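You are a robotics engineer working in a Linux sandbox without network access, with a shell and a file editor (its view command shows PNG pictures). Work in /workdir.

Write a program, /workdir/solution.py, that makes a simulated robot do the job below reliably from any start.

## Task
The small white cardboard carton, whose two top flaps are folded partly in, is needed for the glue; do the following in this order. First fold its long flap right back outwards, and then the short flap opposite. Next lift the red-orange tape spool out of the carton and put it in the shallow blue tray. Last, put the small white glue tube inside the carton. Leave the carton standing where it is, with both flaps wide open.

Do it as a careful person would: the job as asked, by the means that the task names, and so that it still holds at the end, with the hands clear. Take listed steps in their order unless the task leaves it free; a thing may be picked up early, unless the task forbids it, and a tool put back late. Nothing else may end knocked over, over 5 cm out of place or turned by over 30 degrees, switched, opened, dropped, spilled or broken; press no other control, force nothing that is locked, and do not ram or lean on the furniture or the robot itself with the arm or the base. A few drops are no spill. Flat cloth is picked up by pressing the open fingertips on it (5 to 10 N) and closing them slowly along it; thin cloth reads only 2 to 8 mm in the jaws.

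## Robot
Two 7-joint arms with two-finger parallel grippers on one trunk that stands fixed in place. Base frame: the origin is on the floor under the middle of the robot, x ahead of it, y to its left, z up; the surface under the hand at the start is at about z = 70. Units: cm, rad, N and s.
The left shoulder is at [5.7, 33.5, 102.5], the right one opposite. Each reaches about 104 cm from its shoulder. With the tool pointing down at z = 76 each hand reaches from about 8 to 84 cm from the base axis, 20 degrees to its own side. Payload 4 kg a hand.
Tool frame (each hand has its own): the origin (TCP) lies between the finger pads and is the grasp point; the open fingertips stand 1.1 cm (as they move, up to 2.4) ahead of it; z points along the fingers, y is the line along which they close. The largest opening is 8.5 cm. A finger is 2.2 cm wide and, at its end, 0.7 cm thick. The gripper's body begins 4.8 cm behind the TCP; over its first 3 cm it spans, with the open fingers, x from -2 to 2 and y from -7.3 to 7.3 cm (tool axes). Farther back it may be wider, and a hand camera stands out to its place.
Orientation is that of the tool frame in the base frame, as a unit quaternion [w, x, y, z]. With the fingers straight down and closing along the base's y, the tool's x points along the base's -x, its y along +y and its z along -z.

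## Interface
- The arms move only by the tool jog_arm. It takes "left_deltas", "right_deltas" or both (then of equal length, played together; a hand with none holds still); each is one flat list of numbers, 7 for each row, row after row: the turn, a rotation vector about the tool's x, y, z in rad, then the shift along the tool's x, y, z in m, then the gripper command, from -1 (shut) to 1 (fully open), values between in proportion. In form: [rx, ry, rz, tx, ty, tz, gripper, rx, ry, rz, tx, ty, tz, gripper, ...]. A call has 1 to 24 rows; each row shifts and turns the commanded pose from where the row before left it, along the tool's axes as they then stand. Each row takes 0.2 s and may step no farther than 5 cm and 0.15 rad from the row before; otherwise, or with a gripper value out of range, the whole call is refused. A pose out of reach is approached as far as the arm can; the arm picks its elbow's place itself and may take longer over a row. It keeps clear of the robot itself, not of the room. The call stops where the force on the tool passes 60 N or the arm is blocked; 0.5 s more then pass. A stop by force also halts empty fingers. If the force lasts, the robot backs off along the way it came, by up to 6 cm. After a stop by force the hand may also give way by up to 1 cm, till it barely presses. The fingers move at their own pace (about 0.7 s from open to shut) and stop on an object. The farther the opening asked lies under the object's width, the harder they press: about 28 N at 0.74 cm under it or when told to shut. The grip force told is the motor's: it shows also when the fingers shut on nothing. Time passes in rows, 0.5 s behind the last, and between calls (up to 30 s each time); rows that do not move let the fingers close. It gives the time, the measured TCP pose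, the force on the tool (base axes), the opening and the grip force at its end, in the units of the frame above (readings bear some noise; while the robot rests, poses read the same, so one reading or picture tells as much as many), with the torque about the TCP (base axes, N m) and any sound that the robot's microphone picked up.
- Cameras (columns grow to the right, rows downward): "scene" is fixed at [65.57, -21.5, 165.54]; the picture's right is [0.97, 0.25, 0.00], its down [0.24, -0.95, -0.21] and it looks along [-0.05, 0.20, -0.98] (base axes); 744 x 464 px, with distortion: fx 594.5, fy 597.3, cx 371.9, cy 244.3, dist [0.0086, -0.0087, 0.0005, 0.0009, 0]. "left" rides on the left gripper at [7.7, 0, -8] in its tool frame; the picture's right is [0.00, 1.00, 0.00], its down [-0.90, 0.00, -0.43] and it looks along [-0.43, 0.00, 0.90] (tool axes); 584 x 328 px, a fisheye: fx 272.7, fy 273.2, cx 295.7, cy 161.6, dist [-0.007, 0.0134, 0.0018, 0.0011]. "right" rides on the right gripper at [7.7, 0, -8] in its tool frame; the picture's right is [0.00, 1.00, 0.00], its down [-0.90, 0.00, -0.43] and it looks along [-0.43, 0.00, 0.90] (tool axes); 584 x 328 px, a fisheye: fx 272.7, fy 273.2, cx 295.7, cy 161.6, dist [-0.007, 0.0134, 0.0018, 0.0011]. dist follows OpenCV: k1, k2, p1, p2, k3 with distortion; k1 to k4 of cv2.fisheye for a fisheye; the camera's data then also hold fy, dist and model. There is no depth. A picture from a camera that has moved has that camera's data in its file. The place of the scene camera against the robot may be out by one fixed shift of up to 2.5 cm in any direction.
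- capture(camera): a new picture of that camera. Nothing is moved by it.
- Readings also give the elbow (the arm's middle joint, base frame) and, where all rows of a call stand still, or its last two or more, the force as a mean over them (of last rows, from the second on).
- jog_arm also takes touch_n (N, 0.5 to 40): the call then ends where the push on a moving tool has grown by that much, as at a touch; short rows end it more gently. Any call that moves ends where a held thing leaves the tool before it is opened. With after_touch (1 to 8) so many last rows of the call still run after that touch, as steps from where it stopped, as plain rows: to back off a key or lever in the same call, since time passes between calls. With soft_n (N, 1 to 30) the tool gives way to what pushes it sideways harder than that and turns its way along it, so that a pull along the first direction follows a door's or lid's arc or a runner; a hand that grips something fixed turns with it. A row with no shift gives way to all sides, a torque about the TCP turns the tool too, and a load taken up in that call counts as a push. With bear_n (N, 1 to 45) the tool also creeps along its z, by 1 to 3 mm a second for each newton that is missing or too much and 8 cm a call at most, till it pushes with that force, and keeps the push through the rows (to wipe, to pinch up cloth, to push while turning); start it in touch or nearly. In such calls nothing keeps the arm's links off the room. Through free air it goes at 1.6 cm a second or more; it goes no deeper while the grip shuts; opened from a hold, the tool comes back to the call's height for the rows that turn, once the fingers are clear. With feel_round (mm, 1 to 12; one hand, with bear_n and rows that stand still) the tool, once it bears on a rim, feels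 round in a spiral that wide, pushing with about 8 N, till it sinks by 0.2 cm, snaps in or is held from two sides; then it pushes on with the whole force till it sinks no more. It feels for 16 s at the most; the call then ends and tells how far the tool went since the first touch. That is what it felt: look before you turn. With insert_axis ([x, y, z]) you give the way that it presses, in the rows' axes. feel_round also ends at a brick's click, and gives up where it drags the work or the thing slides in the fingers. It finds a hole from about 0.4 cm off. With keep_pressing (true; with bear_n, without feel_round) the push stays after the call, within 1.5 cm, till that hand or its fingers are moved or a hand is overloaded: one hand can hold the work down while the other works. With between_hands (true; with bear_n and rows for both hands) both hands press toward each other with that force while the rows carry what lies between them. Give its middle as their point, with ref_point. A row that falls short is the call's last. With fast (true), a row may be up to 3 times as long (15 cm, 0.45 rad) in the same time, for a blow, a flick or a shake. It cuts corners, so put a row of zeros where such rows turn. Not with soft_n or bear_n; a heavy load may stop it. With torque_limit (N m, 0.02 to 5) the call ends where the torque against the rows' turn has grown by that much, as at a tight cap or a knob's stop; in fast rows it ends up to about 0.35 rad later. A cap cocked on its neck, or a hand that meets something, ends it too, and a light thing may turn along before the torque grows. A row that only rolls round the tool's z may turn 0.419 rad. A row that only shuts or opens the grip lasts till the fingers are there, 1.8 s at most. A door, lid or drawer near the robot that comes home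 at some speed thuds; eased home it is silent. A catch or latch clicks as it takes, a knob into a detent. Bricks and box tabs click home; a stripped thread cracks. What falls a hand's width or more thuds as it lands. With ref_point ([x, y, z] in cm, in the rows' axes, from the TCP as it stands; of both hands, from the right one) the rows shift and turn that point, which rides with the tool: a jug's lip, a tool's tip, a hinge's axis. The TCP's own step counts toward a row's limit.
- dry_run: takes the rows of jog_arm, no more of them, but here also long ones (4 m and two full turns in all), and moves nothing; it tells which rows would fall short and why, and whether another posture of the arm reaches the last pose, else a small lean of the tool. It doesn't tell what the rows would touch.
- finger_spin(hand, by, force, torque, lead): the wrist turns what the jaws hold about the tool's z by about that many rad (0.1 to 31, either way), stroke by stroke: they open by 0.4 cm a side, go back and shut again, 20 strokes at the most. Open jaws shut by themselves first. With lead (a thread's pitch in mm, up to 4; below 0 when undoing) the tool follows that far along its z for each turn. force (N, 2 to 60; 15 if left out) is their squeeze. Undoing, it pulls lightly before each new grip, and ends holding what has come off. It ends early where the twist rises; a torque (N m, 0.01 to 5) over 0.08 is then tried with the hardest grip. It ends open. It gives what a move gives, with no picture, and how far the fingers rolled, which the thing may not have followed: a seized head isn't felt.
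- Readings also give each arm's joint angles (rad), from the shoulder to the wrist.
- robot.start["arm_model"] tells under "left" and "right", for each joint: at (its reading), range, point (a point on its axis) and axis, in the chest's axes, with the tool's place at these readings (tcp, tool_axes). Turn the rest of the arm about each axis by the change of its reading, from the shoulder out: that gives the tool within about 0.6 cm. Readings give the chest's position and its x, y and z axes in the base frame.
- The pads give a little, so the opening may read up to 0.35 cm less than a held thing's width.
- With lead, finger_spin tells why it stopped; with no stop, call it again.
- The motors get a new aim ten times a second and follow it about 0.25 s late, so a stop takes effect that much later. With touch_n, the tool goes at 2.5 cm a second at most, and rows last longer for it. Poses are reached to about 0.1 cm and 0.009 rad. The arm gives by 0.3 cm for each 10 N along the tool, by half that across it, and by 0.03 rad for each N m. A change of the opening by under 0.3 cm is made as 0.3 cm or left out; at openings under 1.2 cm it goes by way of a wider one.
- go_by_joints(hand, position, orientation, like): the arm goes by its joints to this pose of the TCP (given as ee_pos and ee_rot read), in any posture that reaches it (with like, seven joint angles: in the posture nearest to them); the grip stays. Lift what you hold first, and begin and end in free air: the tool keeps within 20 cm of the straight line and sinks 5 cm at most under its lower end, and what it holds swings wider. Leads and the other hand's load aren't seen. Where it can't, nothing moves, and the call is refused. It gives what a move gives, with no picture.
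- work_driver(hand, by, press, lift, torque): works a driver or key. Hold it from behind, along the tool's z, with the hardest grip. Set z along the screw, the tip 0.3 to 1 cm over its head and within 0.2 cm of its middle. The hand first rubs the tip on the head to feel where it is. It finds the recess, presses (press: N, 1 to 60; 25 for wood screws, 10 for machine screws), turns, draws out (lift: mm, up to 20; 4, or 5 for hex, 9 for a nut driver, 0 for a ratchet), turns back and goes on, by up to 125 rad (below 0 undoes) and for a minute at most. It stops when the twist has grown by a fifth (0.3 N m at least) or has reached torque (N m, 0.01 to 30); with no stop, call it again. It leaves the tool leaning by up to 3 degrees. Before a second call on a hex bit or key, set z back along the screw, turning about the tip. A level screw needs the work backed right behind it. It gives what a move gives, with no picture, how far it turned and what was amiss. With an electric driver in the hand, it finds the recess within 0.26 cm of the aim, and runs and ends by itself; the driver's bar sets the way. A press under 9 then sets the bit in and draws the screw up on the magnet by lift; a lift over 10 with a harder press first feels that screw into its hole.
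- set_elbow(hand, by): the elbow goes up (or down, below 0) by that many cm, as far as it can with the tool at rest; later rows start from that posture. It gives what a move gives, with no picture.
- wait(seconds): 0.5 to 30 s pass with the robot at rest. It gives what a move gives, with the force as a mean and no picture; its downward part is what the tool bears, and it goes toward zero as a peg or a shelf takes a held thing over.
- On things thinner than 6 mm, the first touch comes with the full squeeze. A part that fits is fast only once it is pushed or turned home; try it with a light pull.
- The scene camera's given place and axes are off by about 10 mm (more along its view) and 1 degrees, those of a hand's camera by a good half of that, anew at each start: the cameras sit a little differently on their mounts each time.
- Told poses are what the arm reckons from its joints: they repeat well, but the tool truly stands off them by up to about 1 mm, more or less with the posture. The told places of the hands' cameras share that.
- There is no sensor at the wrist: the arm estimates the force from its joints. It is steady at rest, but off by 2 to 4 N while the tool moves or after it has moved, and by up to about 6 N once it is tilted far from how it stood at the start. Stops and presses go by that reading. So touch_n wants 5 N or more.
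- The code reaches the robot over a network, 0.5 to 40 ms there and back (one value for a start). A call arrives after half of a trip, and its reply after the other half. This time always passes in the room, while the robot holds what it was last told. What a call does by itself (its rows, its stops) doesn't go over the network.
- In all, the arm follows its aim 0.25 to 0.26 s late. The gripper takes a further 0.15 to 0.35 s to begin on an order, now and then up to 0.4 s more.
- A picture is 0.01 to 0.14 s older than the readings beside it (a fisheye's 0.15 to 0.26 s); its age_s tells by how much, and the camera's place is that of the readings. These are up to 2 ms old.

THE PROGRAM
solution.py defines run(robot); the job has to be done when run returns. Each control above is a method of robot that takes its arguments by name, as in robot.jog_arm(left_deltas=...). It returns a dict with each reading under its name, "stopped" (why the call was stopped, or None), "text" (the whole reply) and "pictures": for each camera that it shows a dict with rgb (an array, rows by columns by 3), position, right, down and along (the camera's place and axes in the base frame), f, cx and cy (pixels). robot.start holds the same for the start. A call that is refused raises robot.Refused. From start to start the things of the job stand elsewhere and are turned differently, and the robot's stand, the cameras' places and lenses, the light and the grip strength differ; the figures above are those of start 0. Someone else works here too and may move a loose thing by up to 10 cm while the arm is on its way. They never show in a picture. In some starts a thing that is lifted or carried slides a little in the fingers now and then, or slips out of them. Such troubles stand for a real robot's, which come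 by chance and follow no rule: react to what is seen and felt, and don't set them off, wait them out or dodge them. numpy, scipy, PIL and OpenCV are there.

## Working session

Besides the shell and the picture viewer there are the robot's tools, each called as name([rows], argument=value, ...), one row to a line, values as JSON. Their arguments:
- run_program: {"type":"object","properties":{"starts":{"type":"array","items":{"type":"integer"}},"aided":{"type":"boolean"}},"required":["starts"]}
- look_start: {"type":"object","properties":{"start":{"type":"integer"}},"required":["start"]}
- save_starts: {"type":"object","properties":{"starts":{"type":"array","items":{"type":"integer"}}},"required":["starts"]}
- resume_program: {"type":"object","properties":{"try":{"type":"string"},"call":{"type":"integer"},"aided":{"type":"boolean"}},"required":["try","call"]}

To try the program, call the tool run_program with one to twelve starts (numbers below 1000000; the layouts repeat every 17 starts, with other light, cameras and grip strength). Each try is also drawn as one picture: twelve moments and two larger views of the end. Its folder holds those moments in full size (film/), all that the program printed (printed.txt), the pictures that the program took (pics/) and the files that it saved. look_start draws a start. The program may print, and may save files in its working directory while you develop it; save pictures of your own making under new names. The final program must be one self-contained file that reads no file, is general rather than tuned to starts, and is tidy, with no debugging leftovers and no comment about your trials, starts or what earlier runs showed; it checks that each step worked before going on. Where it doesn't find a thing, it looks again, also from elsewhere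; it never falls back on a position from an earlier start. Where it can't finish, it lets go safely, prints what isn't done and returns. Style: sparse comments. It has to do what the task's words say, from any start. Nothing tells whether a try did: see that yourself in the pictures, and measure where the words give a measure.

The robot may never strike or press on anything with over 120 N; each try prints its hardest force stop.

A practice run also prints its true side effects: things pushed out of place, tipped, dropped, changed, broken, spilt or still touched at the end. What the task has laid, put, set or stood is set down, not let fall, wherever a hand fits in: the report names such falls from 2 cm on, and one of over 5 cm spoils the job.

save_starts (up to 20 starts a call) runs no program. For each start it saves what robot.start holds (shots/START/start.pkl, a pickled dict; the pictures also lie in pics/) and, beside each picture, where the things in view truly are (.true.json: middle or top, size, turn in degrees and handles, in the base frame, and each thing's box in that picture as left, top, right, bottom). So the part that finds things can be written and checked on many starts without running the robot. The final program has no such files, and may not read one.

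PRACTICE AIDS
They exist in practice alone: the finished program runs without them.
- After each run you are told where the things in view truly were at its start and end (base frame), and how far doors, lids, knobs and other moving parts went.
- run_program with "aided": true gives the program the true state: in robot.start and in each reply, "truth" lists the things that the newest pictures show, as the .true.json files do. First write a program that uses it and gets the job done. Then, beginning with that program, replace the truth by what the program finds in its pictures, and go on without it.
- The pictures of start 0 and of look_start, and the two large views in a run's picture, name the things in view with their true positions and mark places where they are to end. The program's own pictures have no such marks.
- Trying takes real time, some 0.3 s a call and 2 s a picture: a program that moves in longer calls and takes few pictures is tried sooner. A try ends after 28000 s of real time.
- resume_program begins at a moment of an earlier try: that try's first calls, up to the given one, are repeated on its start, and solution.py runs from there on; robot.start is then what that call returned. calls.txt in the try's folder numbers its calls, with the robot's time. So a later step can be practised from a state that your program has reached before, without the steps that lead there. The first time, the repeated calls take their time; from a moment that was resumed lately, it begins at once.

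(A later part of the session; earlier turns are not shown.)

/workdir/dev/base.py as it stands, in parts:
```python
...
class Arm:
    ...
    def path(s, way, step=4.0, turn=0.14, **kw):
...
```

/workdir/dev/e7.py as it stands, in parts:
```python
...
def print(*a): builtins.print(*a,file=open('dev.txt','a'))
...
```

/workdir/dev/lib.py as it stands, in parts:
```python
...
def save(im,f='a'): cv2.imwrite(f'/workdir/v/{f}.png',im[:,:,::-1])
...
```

View /workdir/runs/050_start260104/film.png

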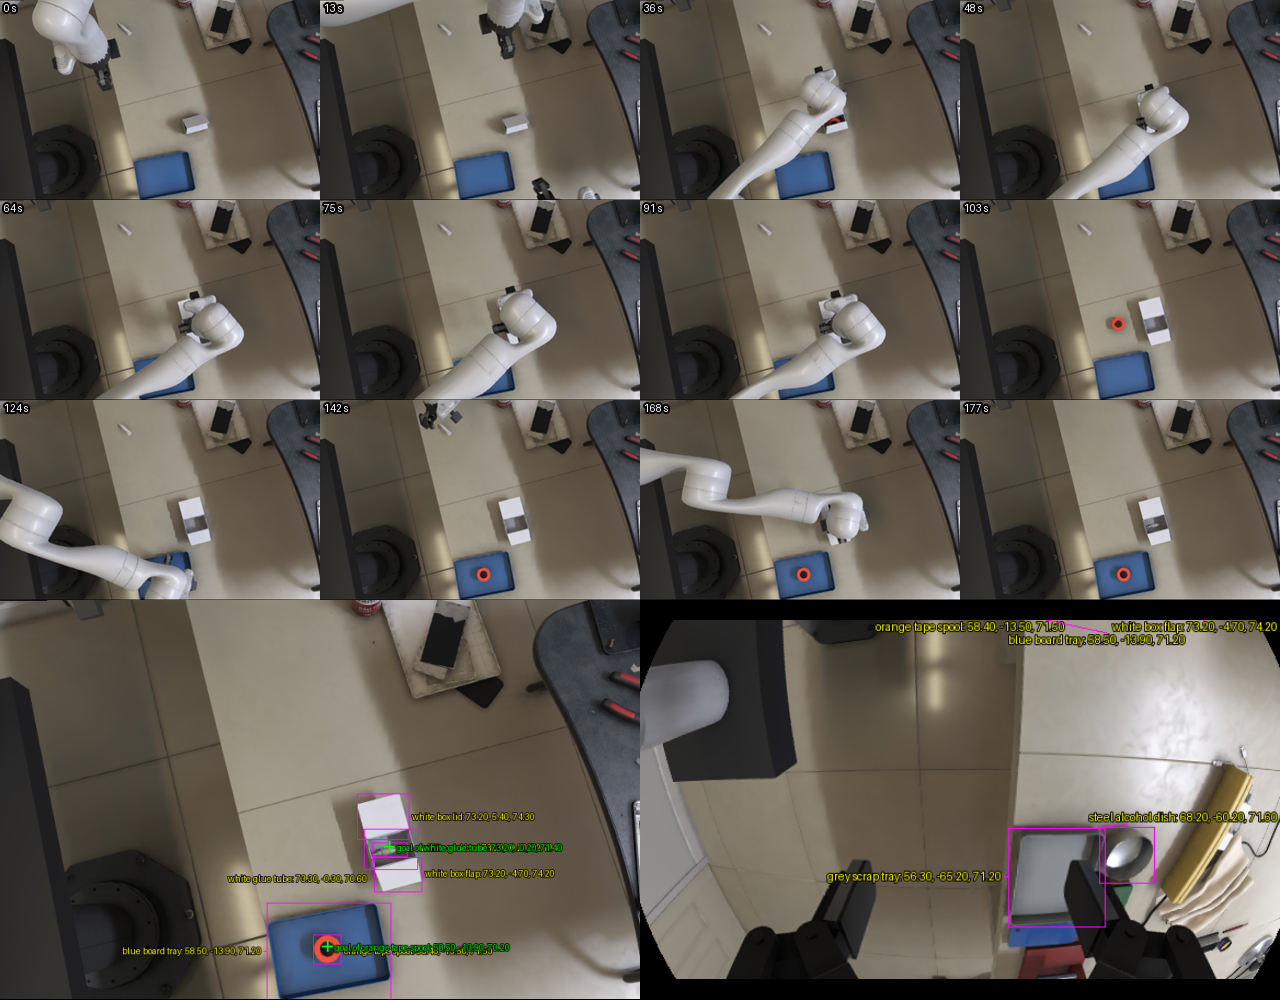

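View /workdir/runs/050_start260109/film.png

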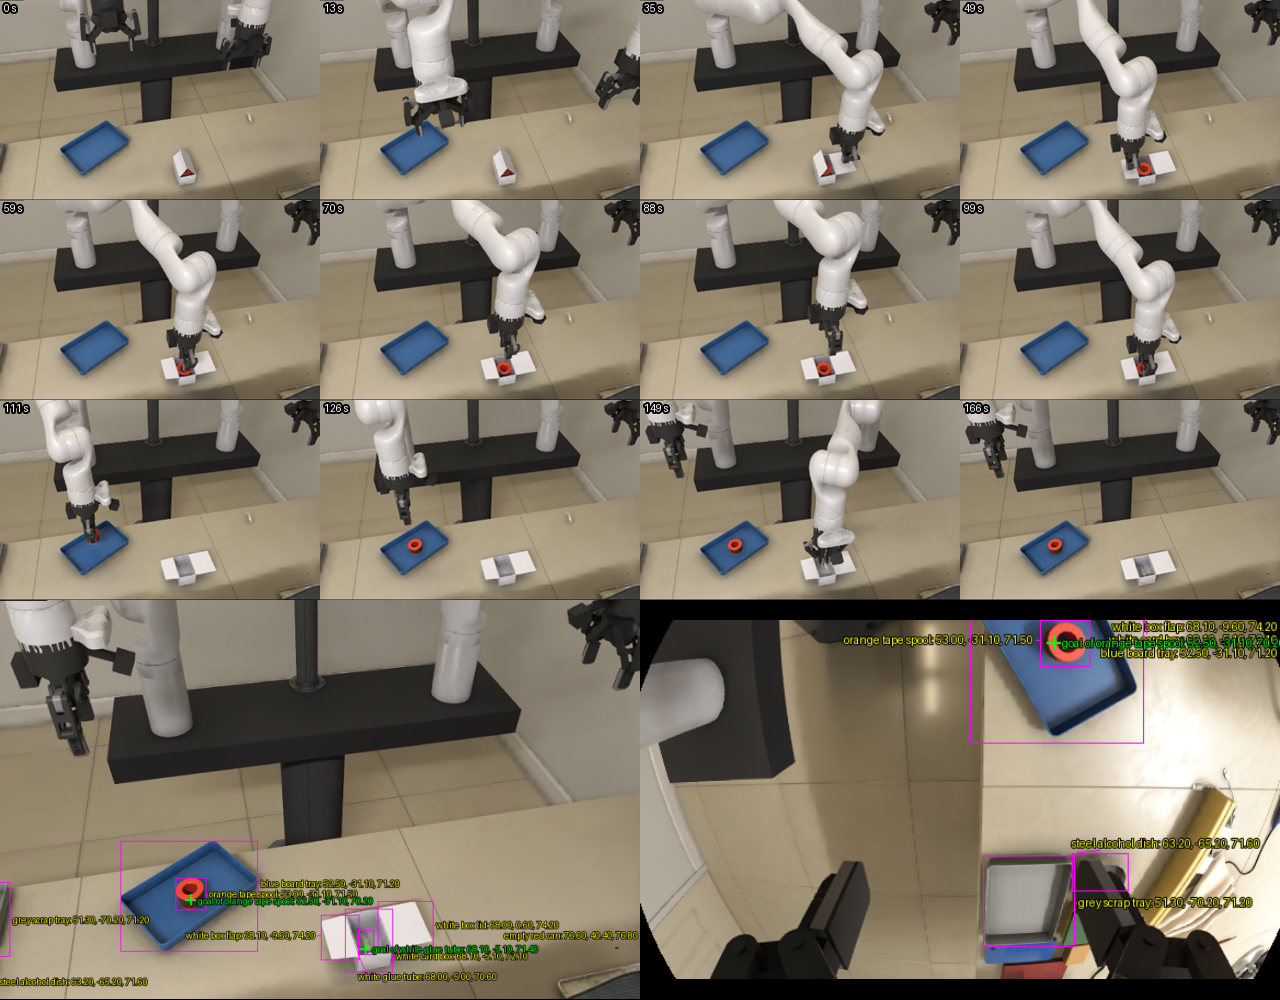

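View /workdir/runs/050_start260110/film.png

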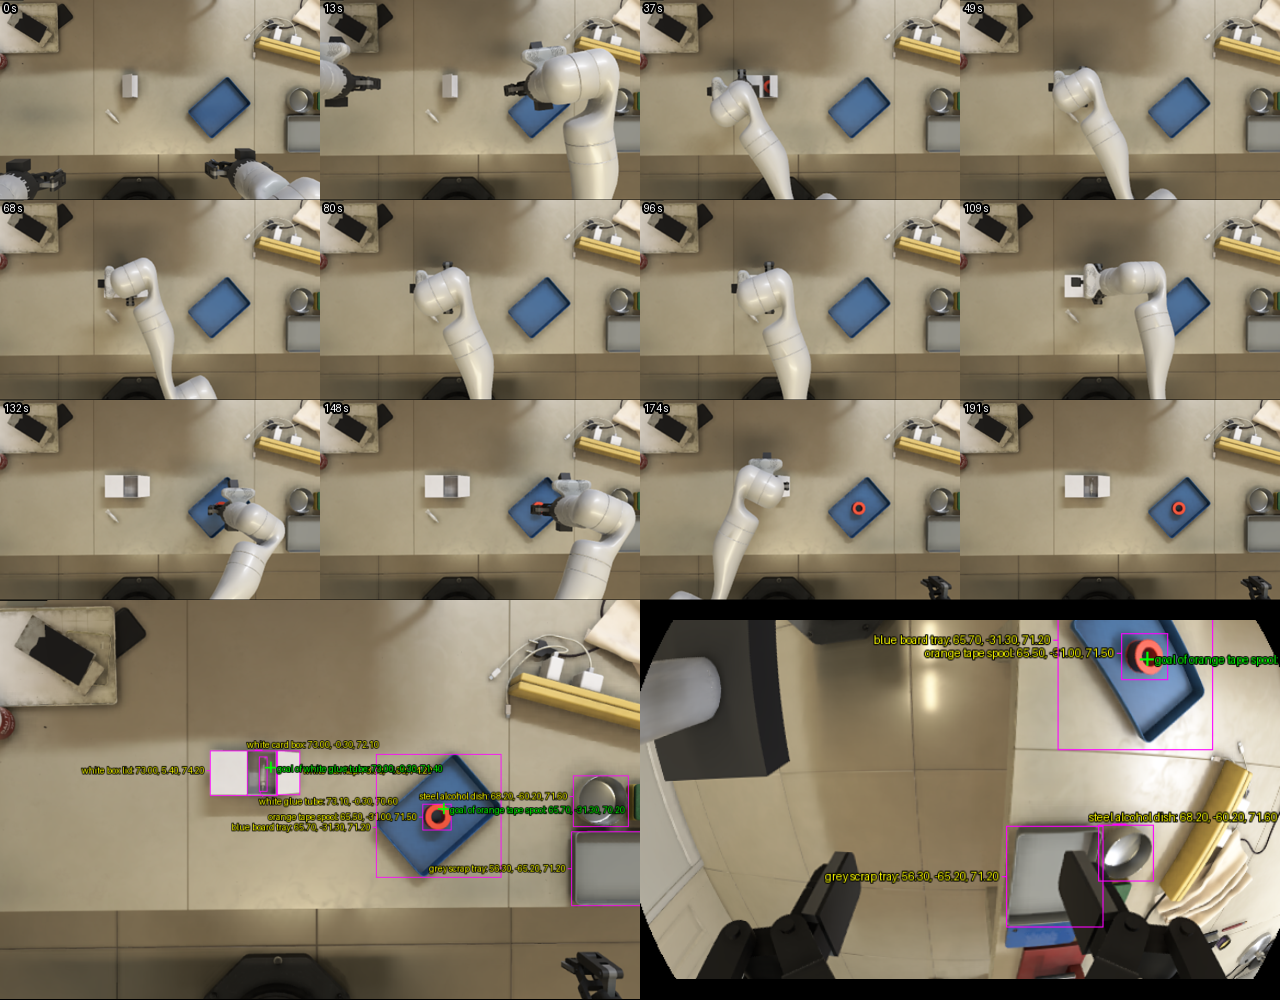

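View /workdir/runs/050_start260112/film.png

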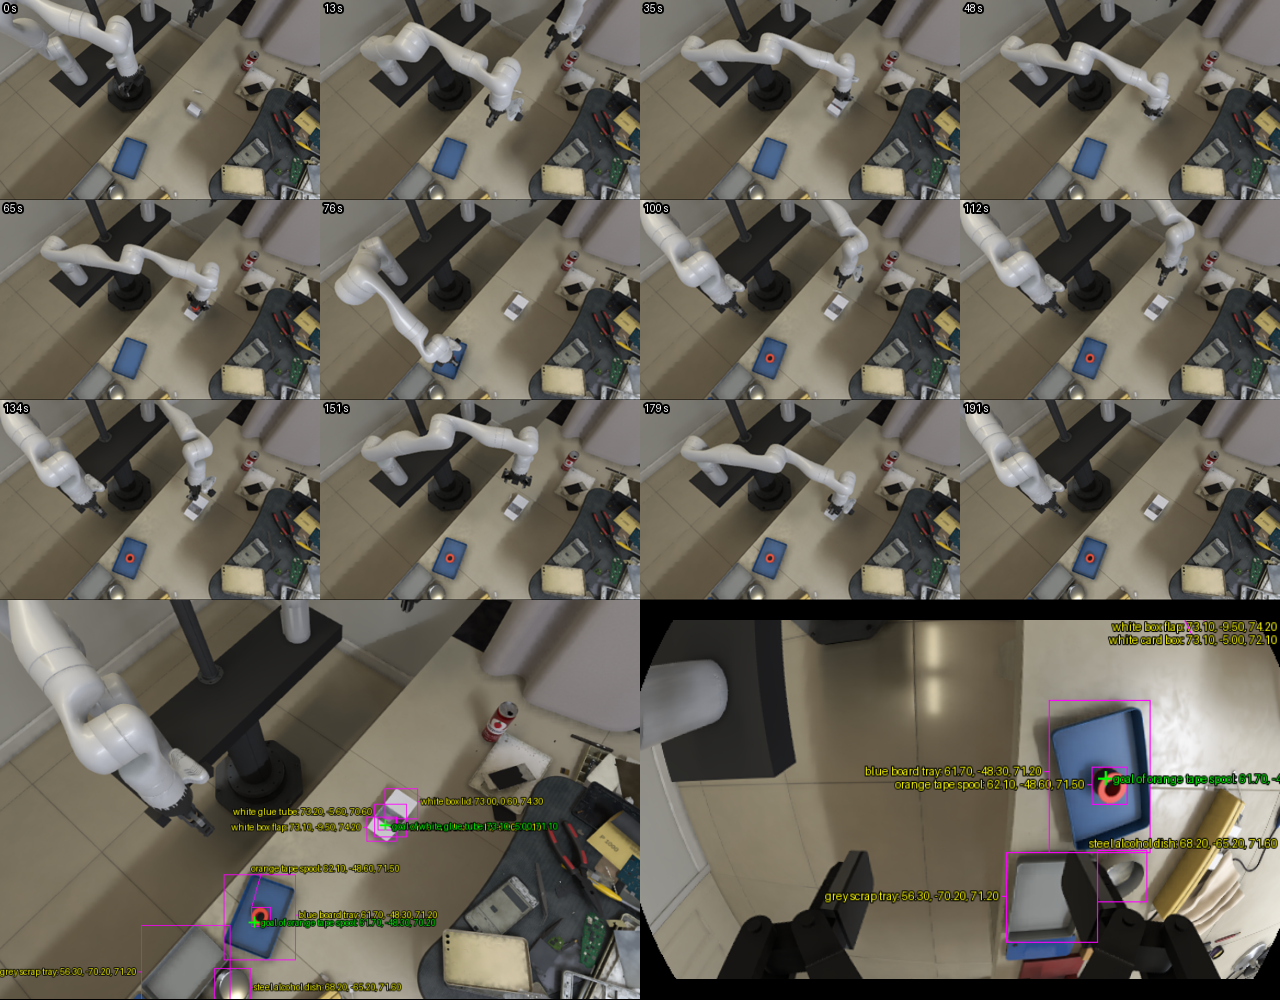

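```bash
cd /workdir; python3 - <<'E'
from PIL import Image, ImageDraw
import glob, os
rows=[]
for s,lo,hi in (("260104",36,90),("260109",34,90),("260110",36,102),("260112",58,125)):
    fs=[f for f in sorted(glob.glob(f"runs/050_start{s}/pics/*.png"))]
    print(s,[os.path.basename(f) for f in fs])
E
sed -n 820,1271p solution.py
```

```text
260104 ['000_left.png', '000_right.png', '000_scene.png', '005_left.png', '010_right.png', '015_right.png', '020_right.png', '030_right.png', '033_right.png', '041_right.png', '045_right.png', '062_right.png', '065_right.png', '082_right.png', '089_left.png', '099_left.png', '107_left.png', '112_left.png', '116_left.png', '128_left.png', '140_left.png']
260109 ['000_left.png', '000_right.png', '000_scene.png', '005_left.png', '010_right.png', '015_right.png', '020_right.png', '027_right.png', '031_right.png', '038_right.png', '042_right.png', '059_right.png', '062_right.png', '076_right.png', '079_right.png', '098_right.png', '106_right.png', '112_left.png', '116_left.png', '128_left.png', '137_left.png']
260110 ['000_left.png', '000_right.png', '000_scene.png', '005_left.png', '010_right.png', '015_right.png', '020_right.png', '030_right.png', '033_right.png', '041_right.png', '044_right.png', '062_right.png', '065_right.png', '080_right.png', '083_right.png', '094_right.png', '097_right.png', '114_right.png', '122_right.png', '129_left.png', '132_left.png', '144_left.png', '154_left.png']
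260112 ['000_left.png', '000_right.png', '000_scene.png', '005_left.png', '010_right.png', '015_right.png', '020_right.png', '027_right.png', '031_right.png', '038_right.png', '042_right.png', '058_right.png', '066_right.png', '073_left.png', '076_left.png', '091_left.png', '094_left.png', '115_right.png', '118_right.png', '123_right.png', '136_right.png', '148_right.png']
        self.first_views = []

    def use(self, hand):
        for other in self.hands:
            if other is not hand:
                other.park()
        self.busy = hand
        return hand

    def hand_for(self, p):
        return self.use(min(self.hands, key=lambda hand: apart(hand.shoulder, p) - 3 * (hand is self.busy)))

    def hand_for_carton(self, carton):
        def effort(hand):
            R, stretch = astride_spool(hand, carton)
            return max(stretch, STRETCH) + 0.1 * lean_sine(R) + 0.02 * hand.sign
        return self.use(min(self.hands, key=effort))

    def overviews(self):
        yield self.first_views
        for post in POSTS[2:] + POSTS[:2]:
            place = at_height(post, 0)
            yield [self.hand_for(place).look_at(place, np.pi, 28)]

    def search(self, name, hints, look_closely, last=None):
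        """Look where a thing should be, then wherever a view of the whole table suggests."""
        places = (hint for views in self.overviews()
                  for hint in sorted(chain(*map(hints, views)), key=lambda thing: -thing.match))
        for place in chain([] if last is None else [last], places):
            if min(apart(hand.shoulder, place.p) for hand in self.hands) < 90:
                found = look_closely(place)
                if found is not None:
                    return found
        raise Failed(f'the {name} was not found')

    def survey(self):
        self.first_views = [hand.look_at(at_height(post, 0), np.pi, 28) for hand, post in zip(self.hands, POSTS)]
        if not any(self.see_tray(view, 0.75) for view in chain.from_iterable(self.overviews())):
            raise Failed('the tray was not found')
        self.search_carton()
        red = np.vstack([find_can(view) for view in self.first_views])
        self.can = red[apart(red, self.carton.p) > 16]

    def see_tray(self, view, share):
        tray = find_tray(view)
        if tray is None or tray.match < share:
            return False
        self.tray = tray
        return True

    def see_carton(self, view, hint=None, least=0.6):
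        carton = find_carton(view, self.flaps, hint or self.carton, any_way=hint is not None)
        if carton.match < least:
            return False
        self.carton, self.flaps = carton, carton.flaps
        return True

    def search_carton(self):
        def hints(view):
            carton = find_carton(view, self.flaps, any_way=True)
            return [replace(carton, match=agreement(view, carton, carton_outline, 1))] if carton.match > 0.45 else []

        def look_closely(hint):
            hand = self.hand_for_carton(hint)
            view = hand.look_at(hint.p + 4 * UP, hand.facing(hint.p, hint.axis), 14)
            return view if self.see_carton(view, hint, 0.6 if hint is self.carton else 0.72) else None
        return self.search('carton', hints, look_closely, self.carton)

    def look_at_carton(self, hand, yaw):
        view = hand.look_at(self.carton.p + 4 * UP, yaw, 11)
        return view if self.see_carton(view) else self.search_carton()

    def obstacles(self):
        card = [np.linspace(a + (d - a) * t, b + (c - b) * t, 18)
                for a, b, c, d in carton_faces(self.carton)[1:] for t in np.linspace(0, 1, 14)]
        rim = border(rectangle(TRAY_L / 2, TRAY_W / 2, TRAY_H), 40)[:, :3]
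        return np.vstack([self.carton.world(np.vstack(card)), self.tray.world(rim), self.can])

    def fold(self, k):
        for _ in range(5):
            if self.flaps[k] < WIDE_OPEN:
                return
            carton, hand = self.carton, self.hand_for_carton(self.carton)
            R, path = fold_path(hand, carton, k)
            hand.opening = 0.
            hand.travel(path[0] + 3.5 * UP, R)
            seen = find_carton(hand.look(), self.flaps, carton)
            if seen.match < 0.5 or apart(seen.p, carton.p) > 1 or seen.axis @ carton.axis < 0.95:
                hand.rise(15)
                self.search_carton()
                continue
            if hand.press(path[0], 0.5) and hand.follow([(p, R) for p in path[1:]]):
                self.flaps = np.where(np.arange(2) == k, FOLDED_OUT, self.flaps)
            hand.rise(14)
            self.look_at_carton(hand, hand.yaw)
        if self.flaps[k] > WIDE_OPEN:
            raise Failed(f'the {FLAP_NAME[k]} does not stay folded back')

    def open_flaps(self):
        self.fold(0)
        self.fold(1)

    def in_carton(self, p):
        return np.all(abs(self.carton.local(p)[:2]) < MOUTH[:2])

    def in_tray(self, p):
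        return np.all(abs(self.tray.local(p)[:2]) < (TRAY_L / 2 - 1, TRAY_W / 2 - 1))

    def room_to_topple(self, spool):
        return self.in_tray(spool.p) and self.in_tray(spool.p - 4 * spool.R[:, 2])

    def locate_spool(self, hand, last):
        def hints(view):
            return [s for s in [find_spool(view, view.tcp, 45, self.can, 0.4)] if s is not None]

        def look_closely(hint):
            for yaw, distance in ((hand.yaw, 13), (np.pi, 20)):
                view = self.use(hand).look_at(at_height(hint.p, 3), yaw, distance)
                spool = find_spool(view, hint.p, distance + 3, self.can)
                if spool is not None:
                    self.see_tray(view, 0.5)
                    return spool
        return self.top_up(self.search('spool', hints, look_closely, last), last)

    def top_up(self, spool, last):
        """The spool with its z towards its top face, which on edge points away from the rim it toppled from."""
        obstacles = self.obstacles()
        rim = obstacles[np.argmin(apart(obstacles, spool.p) + apart(obstacles, last.p))]
        top = last.R[:, 2] if last.tilt > ON_EDGE else flat(spool.p - rim)
        if spool.tilt > ON_EDGE and top @ spool.R[:, 2] < 0:
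            return replace(spool, R=spool.R @ turn(np.pi * X))
        return spool

    def centre_spool(self, hand, spool):
        """Draw the spool to the carton's middle, with a corner of the shut fingertips in its hole."""
        R = hand.leaned(spool.p + UP, astride_spool(hand, self.carton, rad(25))[0], tip_ahead(0), limit=STRETCH - 0.3)
        corner = R @ (np.copysign(1.1, -R[2, 0]), 0, tip_ahead(0))
        p = at_height(spool.p, SPOOL_H - 0.35) - 0.35 * unit(flat(R[:, 2])) - corner
        off = self.carton.local(spool.p)[0]
        hand.opening = 0.
        hand.glide(p + 4 * UP, R)
        hand.settle(p + 1.5 * UP, R)
        if hand.press(p):
            hand.press(p - (off + np.copysign(0.4, off)) * self.carton.axis, 0.15)
            hand.go(p - off * self.carton.axis)
        hand.rise(10)

    def spool_from_carton(self, slack):
        carton, hand = self.carton, self.hand_for_carton(self.carton)
        R, stretch = astride_spool(hand, carton)
        if stretch > STRETCH + 0.4:
            raise Failed('the spool in the carton is out of reach')
        lift = lean_sine(R)

        def at(height):
            return self.carton.p + height * UP + 1.7 * flat(R[:, 2]) - tip_ahead(4.5) * R[:, 2]
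        hand.opening = WIDE
        hand.travel(at(7.5), R)
        view = hand.look()
        if not self.see_carton(view):
            self.search_carton()
        spool = find_spool(view, self.carton.p, 4, self.can)
        if spool is None or apart(carton.p, self.carton.p) > 1 or abs(wrap(carton.yaw - self.carton.yaw)) > 0.06:
            return hand, None
        if spool.tilt > LEANING:
            return hand, None
        if abs(self.carton.local(spool.p)[0]) > slack:
            self.centre_spool(hand, spool)
            return hand, None
        R = turn(wrap(self.carton.yaw - carton.yaw) * UP) @ R
        hand.grip(3.85)
        hand.settle(at(5.2 + 1.1 * lift), R)
        if hand.press(at(2.95 + 1.1 * lift)):
            hand.grip(4.55)
            hand.press(at(1.25 + 0.9 * lift), 0.25)
            if hand.p[2] < at(1.9 + 0.9 * lift)[2]:
                hand.grip(3.6)
        if not 4 < hand.width < 4.5 or not hand.holding:
            hand.grip(3.85)
            hand.go(at(8), step=1.5)
            return hand, None
        return hand, replace(spool, p=self.carton.world([0, self.carton.local(spool.p)[1], 1.4]))

    def stray_spool(self, spool):
        hand = self.hand_for_carton(self.carton) if self.in_carton(spool.p) else self.hand_for(spool.p)
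        width, grasps = spool_grasps(hand, spool)
        tip, R = best_grasp(hand, self.obstacles(), grasps, width + 1)
        if spool.tilt > ON_EDGE and clearance(self.obstacles(), tip, R, width - 1) < 0:
            return self.lay_flat(spool)
        hand.opening = WIDE
        hand.travel(tip - 9.5 * R[:, 2], R)
        seen = find_spool(hand.look(), spool.p, 4, self.can)
        if seen is None or apart(seen.p, spool.p) > 1:
            return hand, None
        p = tip + flat(seen.p - spool.p) - tip_ahead(width) * R[:, 2] + 1.1 * lean_sine(R) * UP
        hand.grip(width + 1)
        hand.settle(p - 3.5 * R[:, 2], R)
        if not hand.press(p, 0.25):
            hand.go(hand.p - 0.15 * R[:, 2])
        if np.linalg.norm(hand.p - p) < 1.2:
            hand.grip(width - 0.6)
        if not (hand.holding and abs(hand.width - width) < 0.5):
            hand.grip(width + 1)
            hand.go(p - 7 * R[:, 2], step=1.5)
            return hand, None
        return hand, replace(spool, p=seen.p)

    def lay_flat(self, spool):
        """Bear on the top of a tilted spool's flange, and draw it back or else to the side that has more room."""
        hand, side = self.hand_for(spool.p), unit(flat(spool.R[:, 2]))
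        roomy = max((side, -side), key=lambda d: apart(self.obstacles(), spool.p + 1.5 * d).min())
        way = -side if self.room_to_topple(spool) else roomy
        top = spool.p + SPOOL_R * unit(UP - spool.R[2, 2] * spool.R[:, 2]) + 1.1 * way - 0.8 * UP
        hand.poke([top, top + (3 if spool.tilt > ON_EDGE else 1) * way], hand.facing(top, np.cross(side, UP)), bear_n=8)
        return hand, None

    def carry(self, hand, poses):
        """Tells whether the load is still in the fingers."""
        for p, R in poses:
            if not hand.glide(p, R, 2.5):
                hand.grip(hand.opening)
                if not hand.holding:
                    return False
                if not hand.glide(p, R, 1.5):
                    raise Failed(f'the {hand.side} hand cannot carry its load to {np.round(p)}')
        return hand.holding

    def spool_to_tray(self, hand, spool):
        """Gives the spool as it left the fingers."""
        grasp, start, R = (spool.p - hand.p) @ hand.R, hand.p, hand.R
        hand.load = grasp + lattice([-2.4, 2.4], [-2.3, 2.3], [-2, 1.7]).reshape(-1, 3)

        def over_tray():
            to_hand = unit(flat(hand.shoulder - self.tray.p))
            place = at_height(self.tray.p, spool.p[2] - TABLE + 0.1)
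            Q = R
            if lean_sine(R) > 0.05:
                Q = turn(wrap(azimuth(-to_hand) - azimuth(R[:, 2])) * UP) @ R
            if hand.stretch(place - Q @ grasp, Q) > STRETCH:
                place += self.tray.axis * 3.5 * (to_hand @ self.tray.axis)
            Q = hand.leaned(place, Q, grasp[2], limit=STRETCH - 0.2)
            return place - Q @ grasp + SPOOL_R * np.hypot(*(Q @ R.T)[:2, 2]) * UP, Q
        poses = [(start + CARRY * UP, hand.leaned(start + CARRY * UP, R, limit=STRETCH + 0.3))]
        if self.in_carton(spool.p):
            way = [start + flat(p - spool.p) for p in way_in(self.carton, hand, self.tray.p)[::-1]]
            way = [way[0] + CARRY * UP] + [p + CARRY_LOW * UP for p in way]
            p, Q = over_tray()
            poses += [(q, hand.leaned(q, R, limit=STRETCH + 0.3)) for q in way] + [(p + CARRY_LOW * UP, Q)]
        for slack in (1, 1, 2, np.inf):
            p, Q = over_tray()
            above, behind = p + CARRY * UP, p + CARRY * UP - 9 * flat(Q[:, 0])
            if not self.carry(hand, poses + [(above, Q)]):
                break
            poses = []
            if not self.see_tray(hand.look(), 0.35):
                if not self.carry(hand, [(behind, hand.leaned(behind, Q, limit=STRETCH))]):
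                    break
                self.see_tray(hand.look(), 0.35)
                poses = [(above, Q)]
            if apart(over_tray()[0], p) < slack:
                if self.carry(hand, poses + [(p + 1.4 * UP, Q)]):
                    hand.press(p - 1.2 * UP, 0.25)
                break
        place = Thing(hand.p + hand.R @ grasp, hand.R @ R.T @ spool.R)
        self.let_go(hand, hand.width + 1.2)
        return place

    def let_go(self, hand, opening):
        hand.load = None
        if hand.holding:
            hand.grip(opening)
        hand.rise(13)

    def move_spool(self):
        spool = resting_spool(self.carton.p, UP)
        for slack in (0.3, 0.3, 0.15) * 4:
            if self.in_carton(spool.p) and spool.tilt < LEANING:
                hand, held = self.spool_from_carton(slack)
            elif self.in_carton(spool.p) if spool.tilt < ON_EDGE else self.room_to_topple(spool):
                hand, held = self.lay_flat(spool)
            else:
                hand, held = self.stray_spool(spool)
            spool = self.locate_spool(hand, spool if held is None else self.spool_to_tray(hand, held))
            if self.in_tray(spool.p) and spool.tilt < LEANING:
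                return
        if not self.in_tray(spool.p):
            raise Failed('the spool could not be taken to the tray')

    def see_tubes(self, view, near, within):
        """Tubes, the likeliest first."""
        view = view.without(self.carton.world(carton_faces(self.carton)))
        tubes = find_tubes(view, near, within)
        if max(tube.match for tube in tubes) < 0.8 and apart(near, self.carton.p) < within + SHADE:
            tubes += find_tubes(view.in_shade(), self.carton.p, SHADE)
        return sorted(tubes, key=lambda tube: -tube.match)

    def look_for_tube(self, hint):
        hand, by_carton = self.hand_for(hint.p), apart(hint.p, self.carton.p) < 20
        for yaw, distance in ((hand.facing(hint.p, hint.axis), 17), (0, 17), (np.pi, 23 if by_carton else 17)):
            view = hand.look_at(at_height(hint.p, 0), yaw, distance)
            if by_carton:
                self.see_carton(view, least=0.75)
            tube = self.see_tubes(view, hint.p, STRAY + 2)[0]
            if tube.match > 0.7:
                return tube

    def locate_tube(self, last):
        def hints(view):
            near = view.tcp if last is None else last.p
            return [tube for tube in self.see_tubes(view, near, 2 * STRAY) if tube.match > 0.45]
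        return self.search('glue tube', hints, self.look_for_tube, last)

    def lay_down_tube(self):
        """Bring down a tube that may stand against an end wall: sweep the outside, then feel over the rim."""
        carton, hand = self.carton, self.hand_for_carton(self.carton)
        near, yaw = np.sign(carton.local(hand.shoulder)[0]), hand.facing(carton.p, carton.axis)
        hand.poke(carton.world([(near * (BOX_L / 2 + 1.5), y, 3) for y in (-4.5, 2.5)]), yaw)
        for end in (near, -near):
            tips = carton.world([(end * x, 0, BOX_H + 0.35) for x in (MOUTH[0] - 0.5, -1.2)])
            R = hand.leaned(tips, tool(yaw), tip_ahead(0), carton.across)
            start, goal = tips - tip_ahead(0) * R[:, 2] + 1.1 * lean_sine(R) * UP
            hand.opening = WIDE
            hand.travel(start + 4 * UP, R)
            hand.press(start)
            hand.grip(0.3)
            if hand.holding:
                hand.follow([(start + 0.4 * UP, R), (goal + 0.4 * UP, R), (goal, R)], 0.5)
                hand.grip(2)
            hand.rise(13)

    def draw_clear(self, hand, tube):
        """Draw the tube away from what it lies beside, with the fingertips on top of it."""
        obstacles = self.obstacles()
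        top = max(tube.world(np.outer([-1.5, -0.5, 0.5, 1.5], X)), key=lambda p: apart(obstacles, p).min())
        away = flat(top - obstacles[np.argmin(apart(obstacles, top))])
        top = at_height(top + unit(away) * max(1.5 - np.linalg.norm(away), 0), 0.4)
        hand.poke([top, top + 3.5 * unit(away)], azimuth(-away), bear_n=4)

    def pick_tube(self, tube):
        hand = self.hand_for(tube.p)
        yaw = hand.facing(tube.p, tube.axis)
        tip, R = best_grasp(hand, self.obstacles(), tube_grasps(tube, yaw) + tube_grasps(tube, yaw + np.pi, 0.8), 2.2)
        if clearance(self.obstacles(), tip, R, 2.2) < 0:
            self.draw_clear(hand, tube)
            return hand, None
        seen = self.see_tubes(hand.look_at(tube.p, yaw_and_lean(R)[0], 10), tube.p, 3)[0]
        if seen.match < 0.45 or apart(seen.p, tube.p) > 1.5:
            return hand, None
        yaw = azimuth(seen.axis * (seen.axis @ heading(hand.yaw)))
        tip, R = best_grasp(hand, self.obstacles(), tube_grasps(seen, yaw), 2.2)
        p = tip - tip_ahead(1.2) * R[:, 2] + 1.1 * abs(R[2, 0]) * UP
        hand.grip(2.2)
        hand.settle(p - 4.5 * R[:, 2], R)
        if hand.press(p, 0.4):
            hand.go(p)
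        if np.linalg.norm(hand.p - p) < 0.35:
            hand.grip(0.7)
        if not (hand.holding and 0.95 < hand.width < 1.6):
            hand.grip(2.2)
            hand.go(p - 7 * R[:, 2], step=1.5)
            return hand, None
        return hand, seen

    def tube_to_carton(self, hand, tube):
        """Gives the tube as it left the fingers."""
        start, R = hand.p, hand.R
        grasp = (tube.p - start) @ R * (1, 0, 1)
        ends = grasp + np.outer([TUBE_L / 2, -TUBE_L / 2], tube.axis @ R * (1, 0, 1))
        hand.load = lattice(grasp[0] + np.array([-3.5, 3.5]), [-0.8, 0.8], [1.2, 2.6]).reshape(-1, 3)

        def over_carton():
            """The pose for letting go, with the knuckles over the rim, and how far the tube may sink."""
            Q = tool(hand.facing(self.carton.p, self.carton.axis))
            Q = hand.leaned(self.carton.p + UP, Q, grasp[2], self.carton.across, STRETCH - 0.3)
            lowest = min((ends @ Q.T)[:, 2].min() - 0.3, (Q @ grasp)[2] - 0.6)
            height = max(0.25 - lowest, 0.65 + 1.4 * lean_sine(Q) - tip_ahead(1.2) * Q[2, 2])
            return at_height(self.carton.p - Q @ grasp, height), Q, CARRY - height - lowest
        p, Q, rise = over_carton()
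        poses = [(start + CARRY * UP, R)]
        for place in way_in(self.carton, hand, start):
            q = p + rise * UP + flat(place - self.carton.p)
            poses.append((q, hand.leaned(q, Q, limit=STRETCH)))
        for _ in range(4):
            if not self.carry(hand, poses + [(p + rise * UP, Q)]):
                break
            poses, aim = [], p
            if not self.see_carton(hand.look()):
                hand.rise(16)
                self.see_carton(hand.look())
                aim = start
            p, Q, rise = over_carton()
            if apart(p, aim) < 1:
                hand.settle(p + rise * UP, Q)
                hand.press(p)
                hand.grip(1.6)
                hand.go(hand.p + 1.3 * UP, step=0.7)
                hand.grip(0.5)
                break
        else:
            raise Failed('the carton was lost from sight')
        place = Thing(hand.p + hand.R @ grasp, hand.R)
        self.let_go(hand, 1.6)
        return place

    def tube_stowed(self, hand):
        view = self.look_at_carton(self.use(hand), hand.facing(self.carton.p, self.carton.axis))
        return tube_inside(view, self.carton)

    def stow_tube(self):
        tube = None
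        for _ in range(10):
            tube = self.locate_tube(tube)
            hand, held = self.pick_tube(tube)
            if held is None:
                continue
            tube = self.tube_to_carton(hand, held)
            if apart(tube.p, self.carton.p) < 12:
                if tube.p[2] < TABLE + BOX_H and self.tube_stowed(hand):
                    return
                if self.look_for_tube(tube) is None:
                    self.lay_down_tube()
                    if self.tube_stowed(hand):
                        return
        raise Failed('the glue tube could not be laid in the carton')

    def stand_clear(self):
        for hand in self.hands:
            if hand.load is not None:
                hand.press(at_height(hand.p, tip_ahead(hand.width) + 0.2))
                self.let_go(hand, hand.width + 0.6)
            hand.park()


def run(robot):
    job = Job(robot)
    steps = [('finding the carton and the tray', job.survey),
             ('folding back the long flap', lambda: job.fold(0)),
             ('folding back the short flap', lambda: job.fold(1)),
             ('putting the spool in the tray', job.move_spool),
             ('putting the glue tube in the carton', job.stow_tube),
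             ('checking that both flaps are still wide open', job.open_flaps)]
    try:
        while steps:
            steps[0][1]()
            del steps[0]
        print('The job is done.')
    except (Failed, robot.Refused) as trouble:
        print(f'Stopped: {trouble}. Not done: {"; ".join(name for name, _ in steps)}.')
    try:
        job.stand_clear()
    except (Failed, robot.Refused) as trouble:
        print(f'The hands are not parked: {trouble}.')
```

```bash
cd /workdir; python3 - <<'E'
from PIL import Image, ImageDraw
sel={"260104":["045_right","062_right","065_right","082_right","089_left"],
"260109":["042_right","059_right","076_right","079_right","098_right"],
"260110":["044_right","062_right","080_right","094_right","097_right"],
"260112":["076_left","091_left","094_left","115_right","123_right"]}
W,H=390,219
im=Image.new("RGB",(5*W,4*H))
d=ImageDraw.Draw(im)
for r,(s,fs) in enumerate(sel.items()):
    for c,f in enumerate(fs):
        im.paste(Image.open(f"runs/050_start{s}/pics/{f}.png").convert("RGB").resize((W,H)),(c*W,r*H))
        d.text((c*W+4,r*H+4),s+" "+f,fill=(255,255,0))
im.save("dev/retries_050.png")
E
```

```text
(no output)
```

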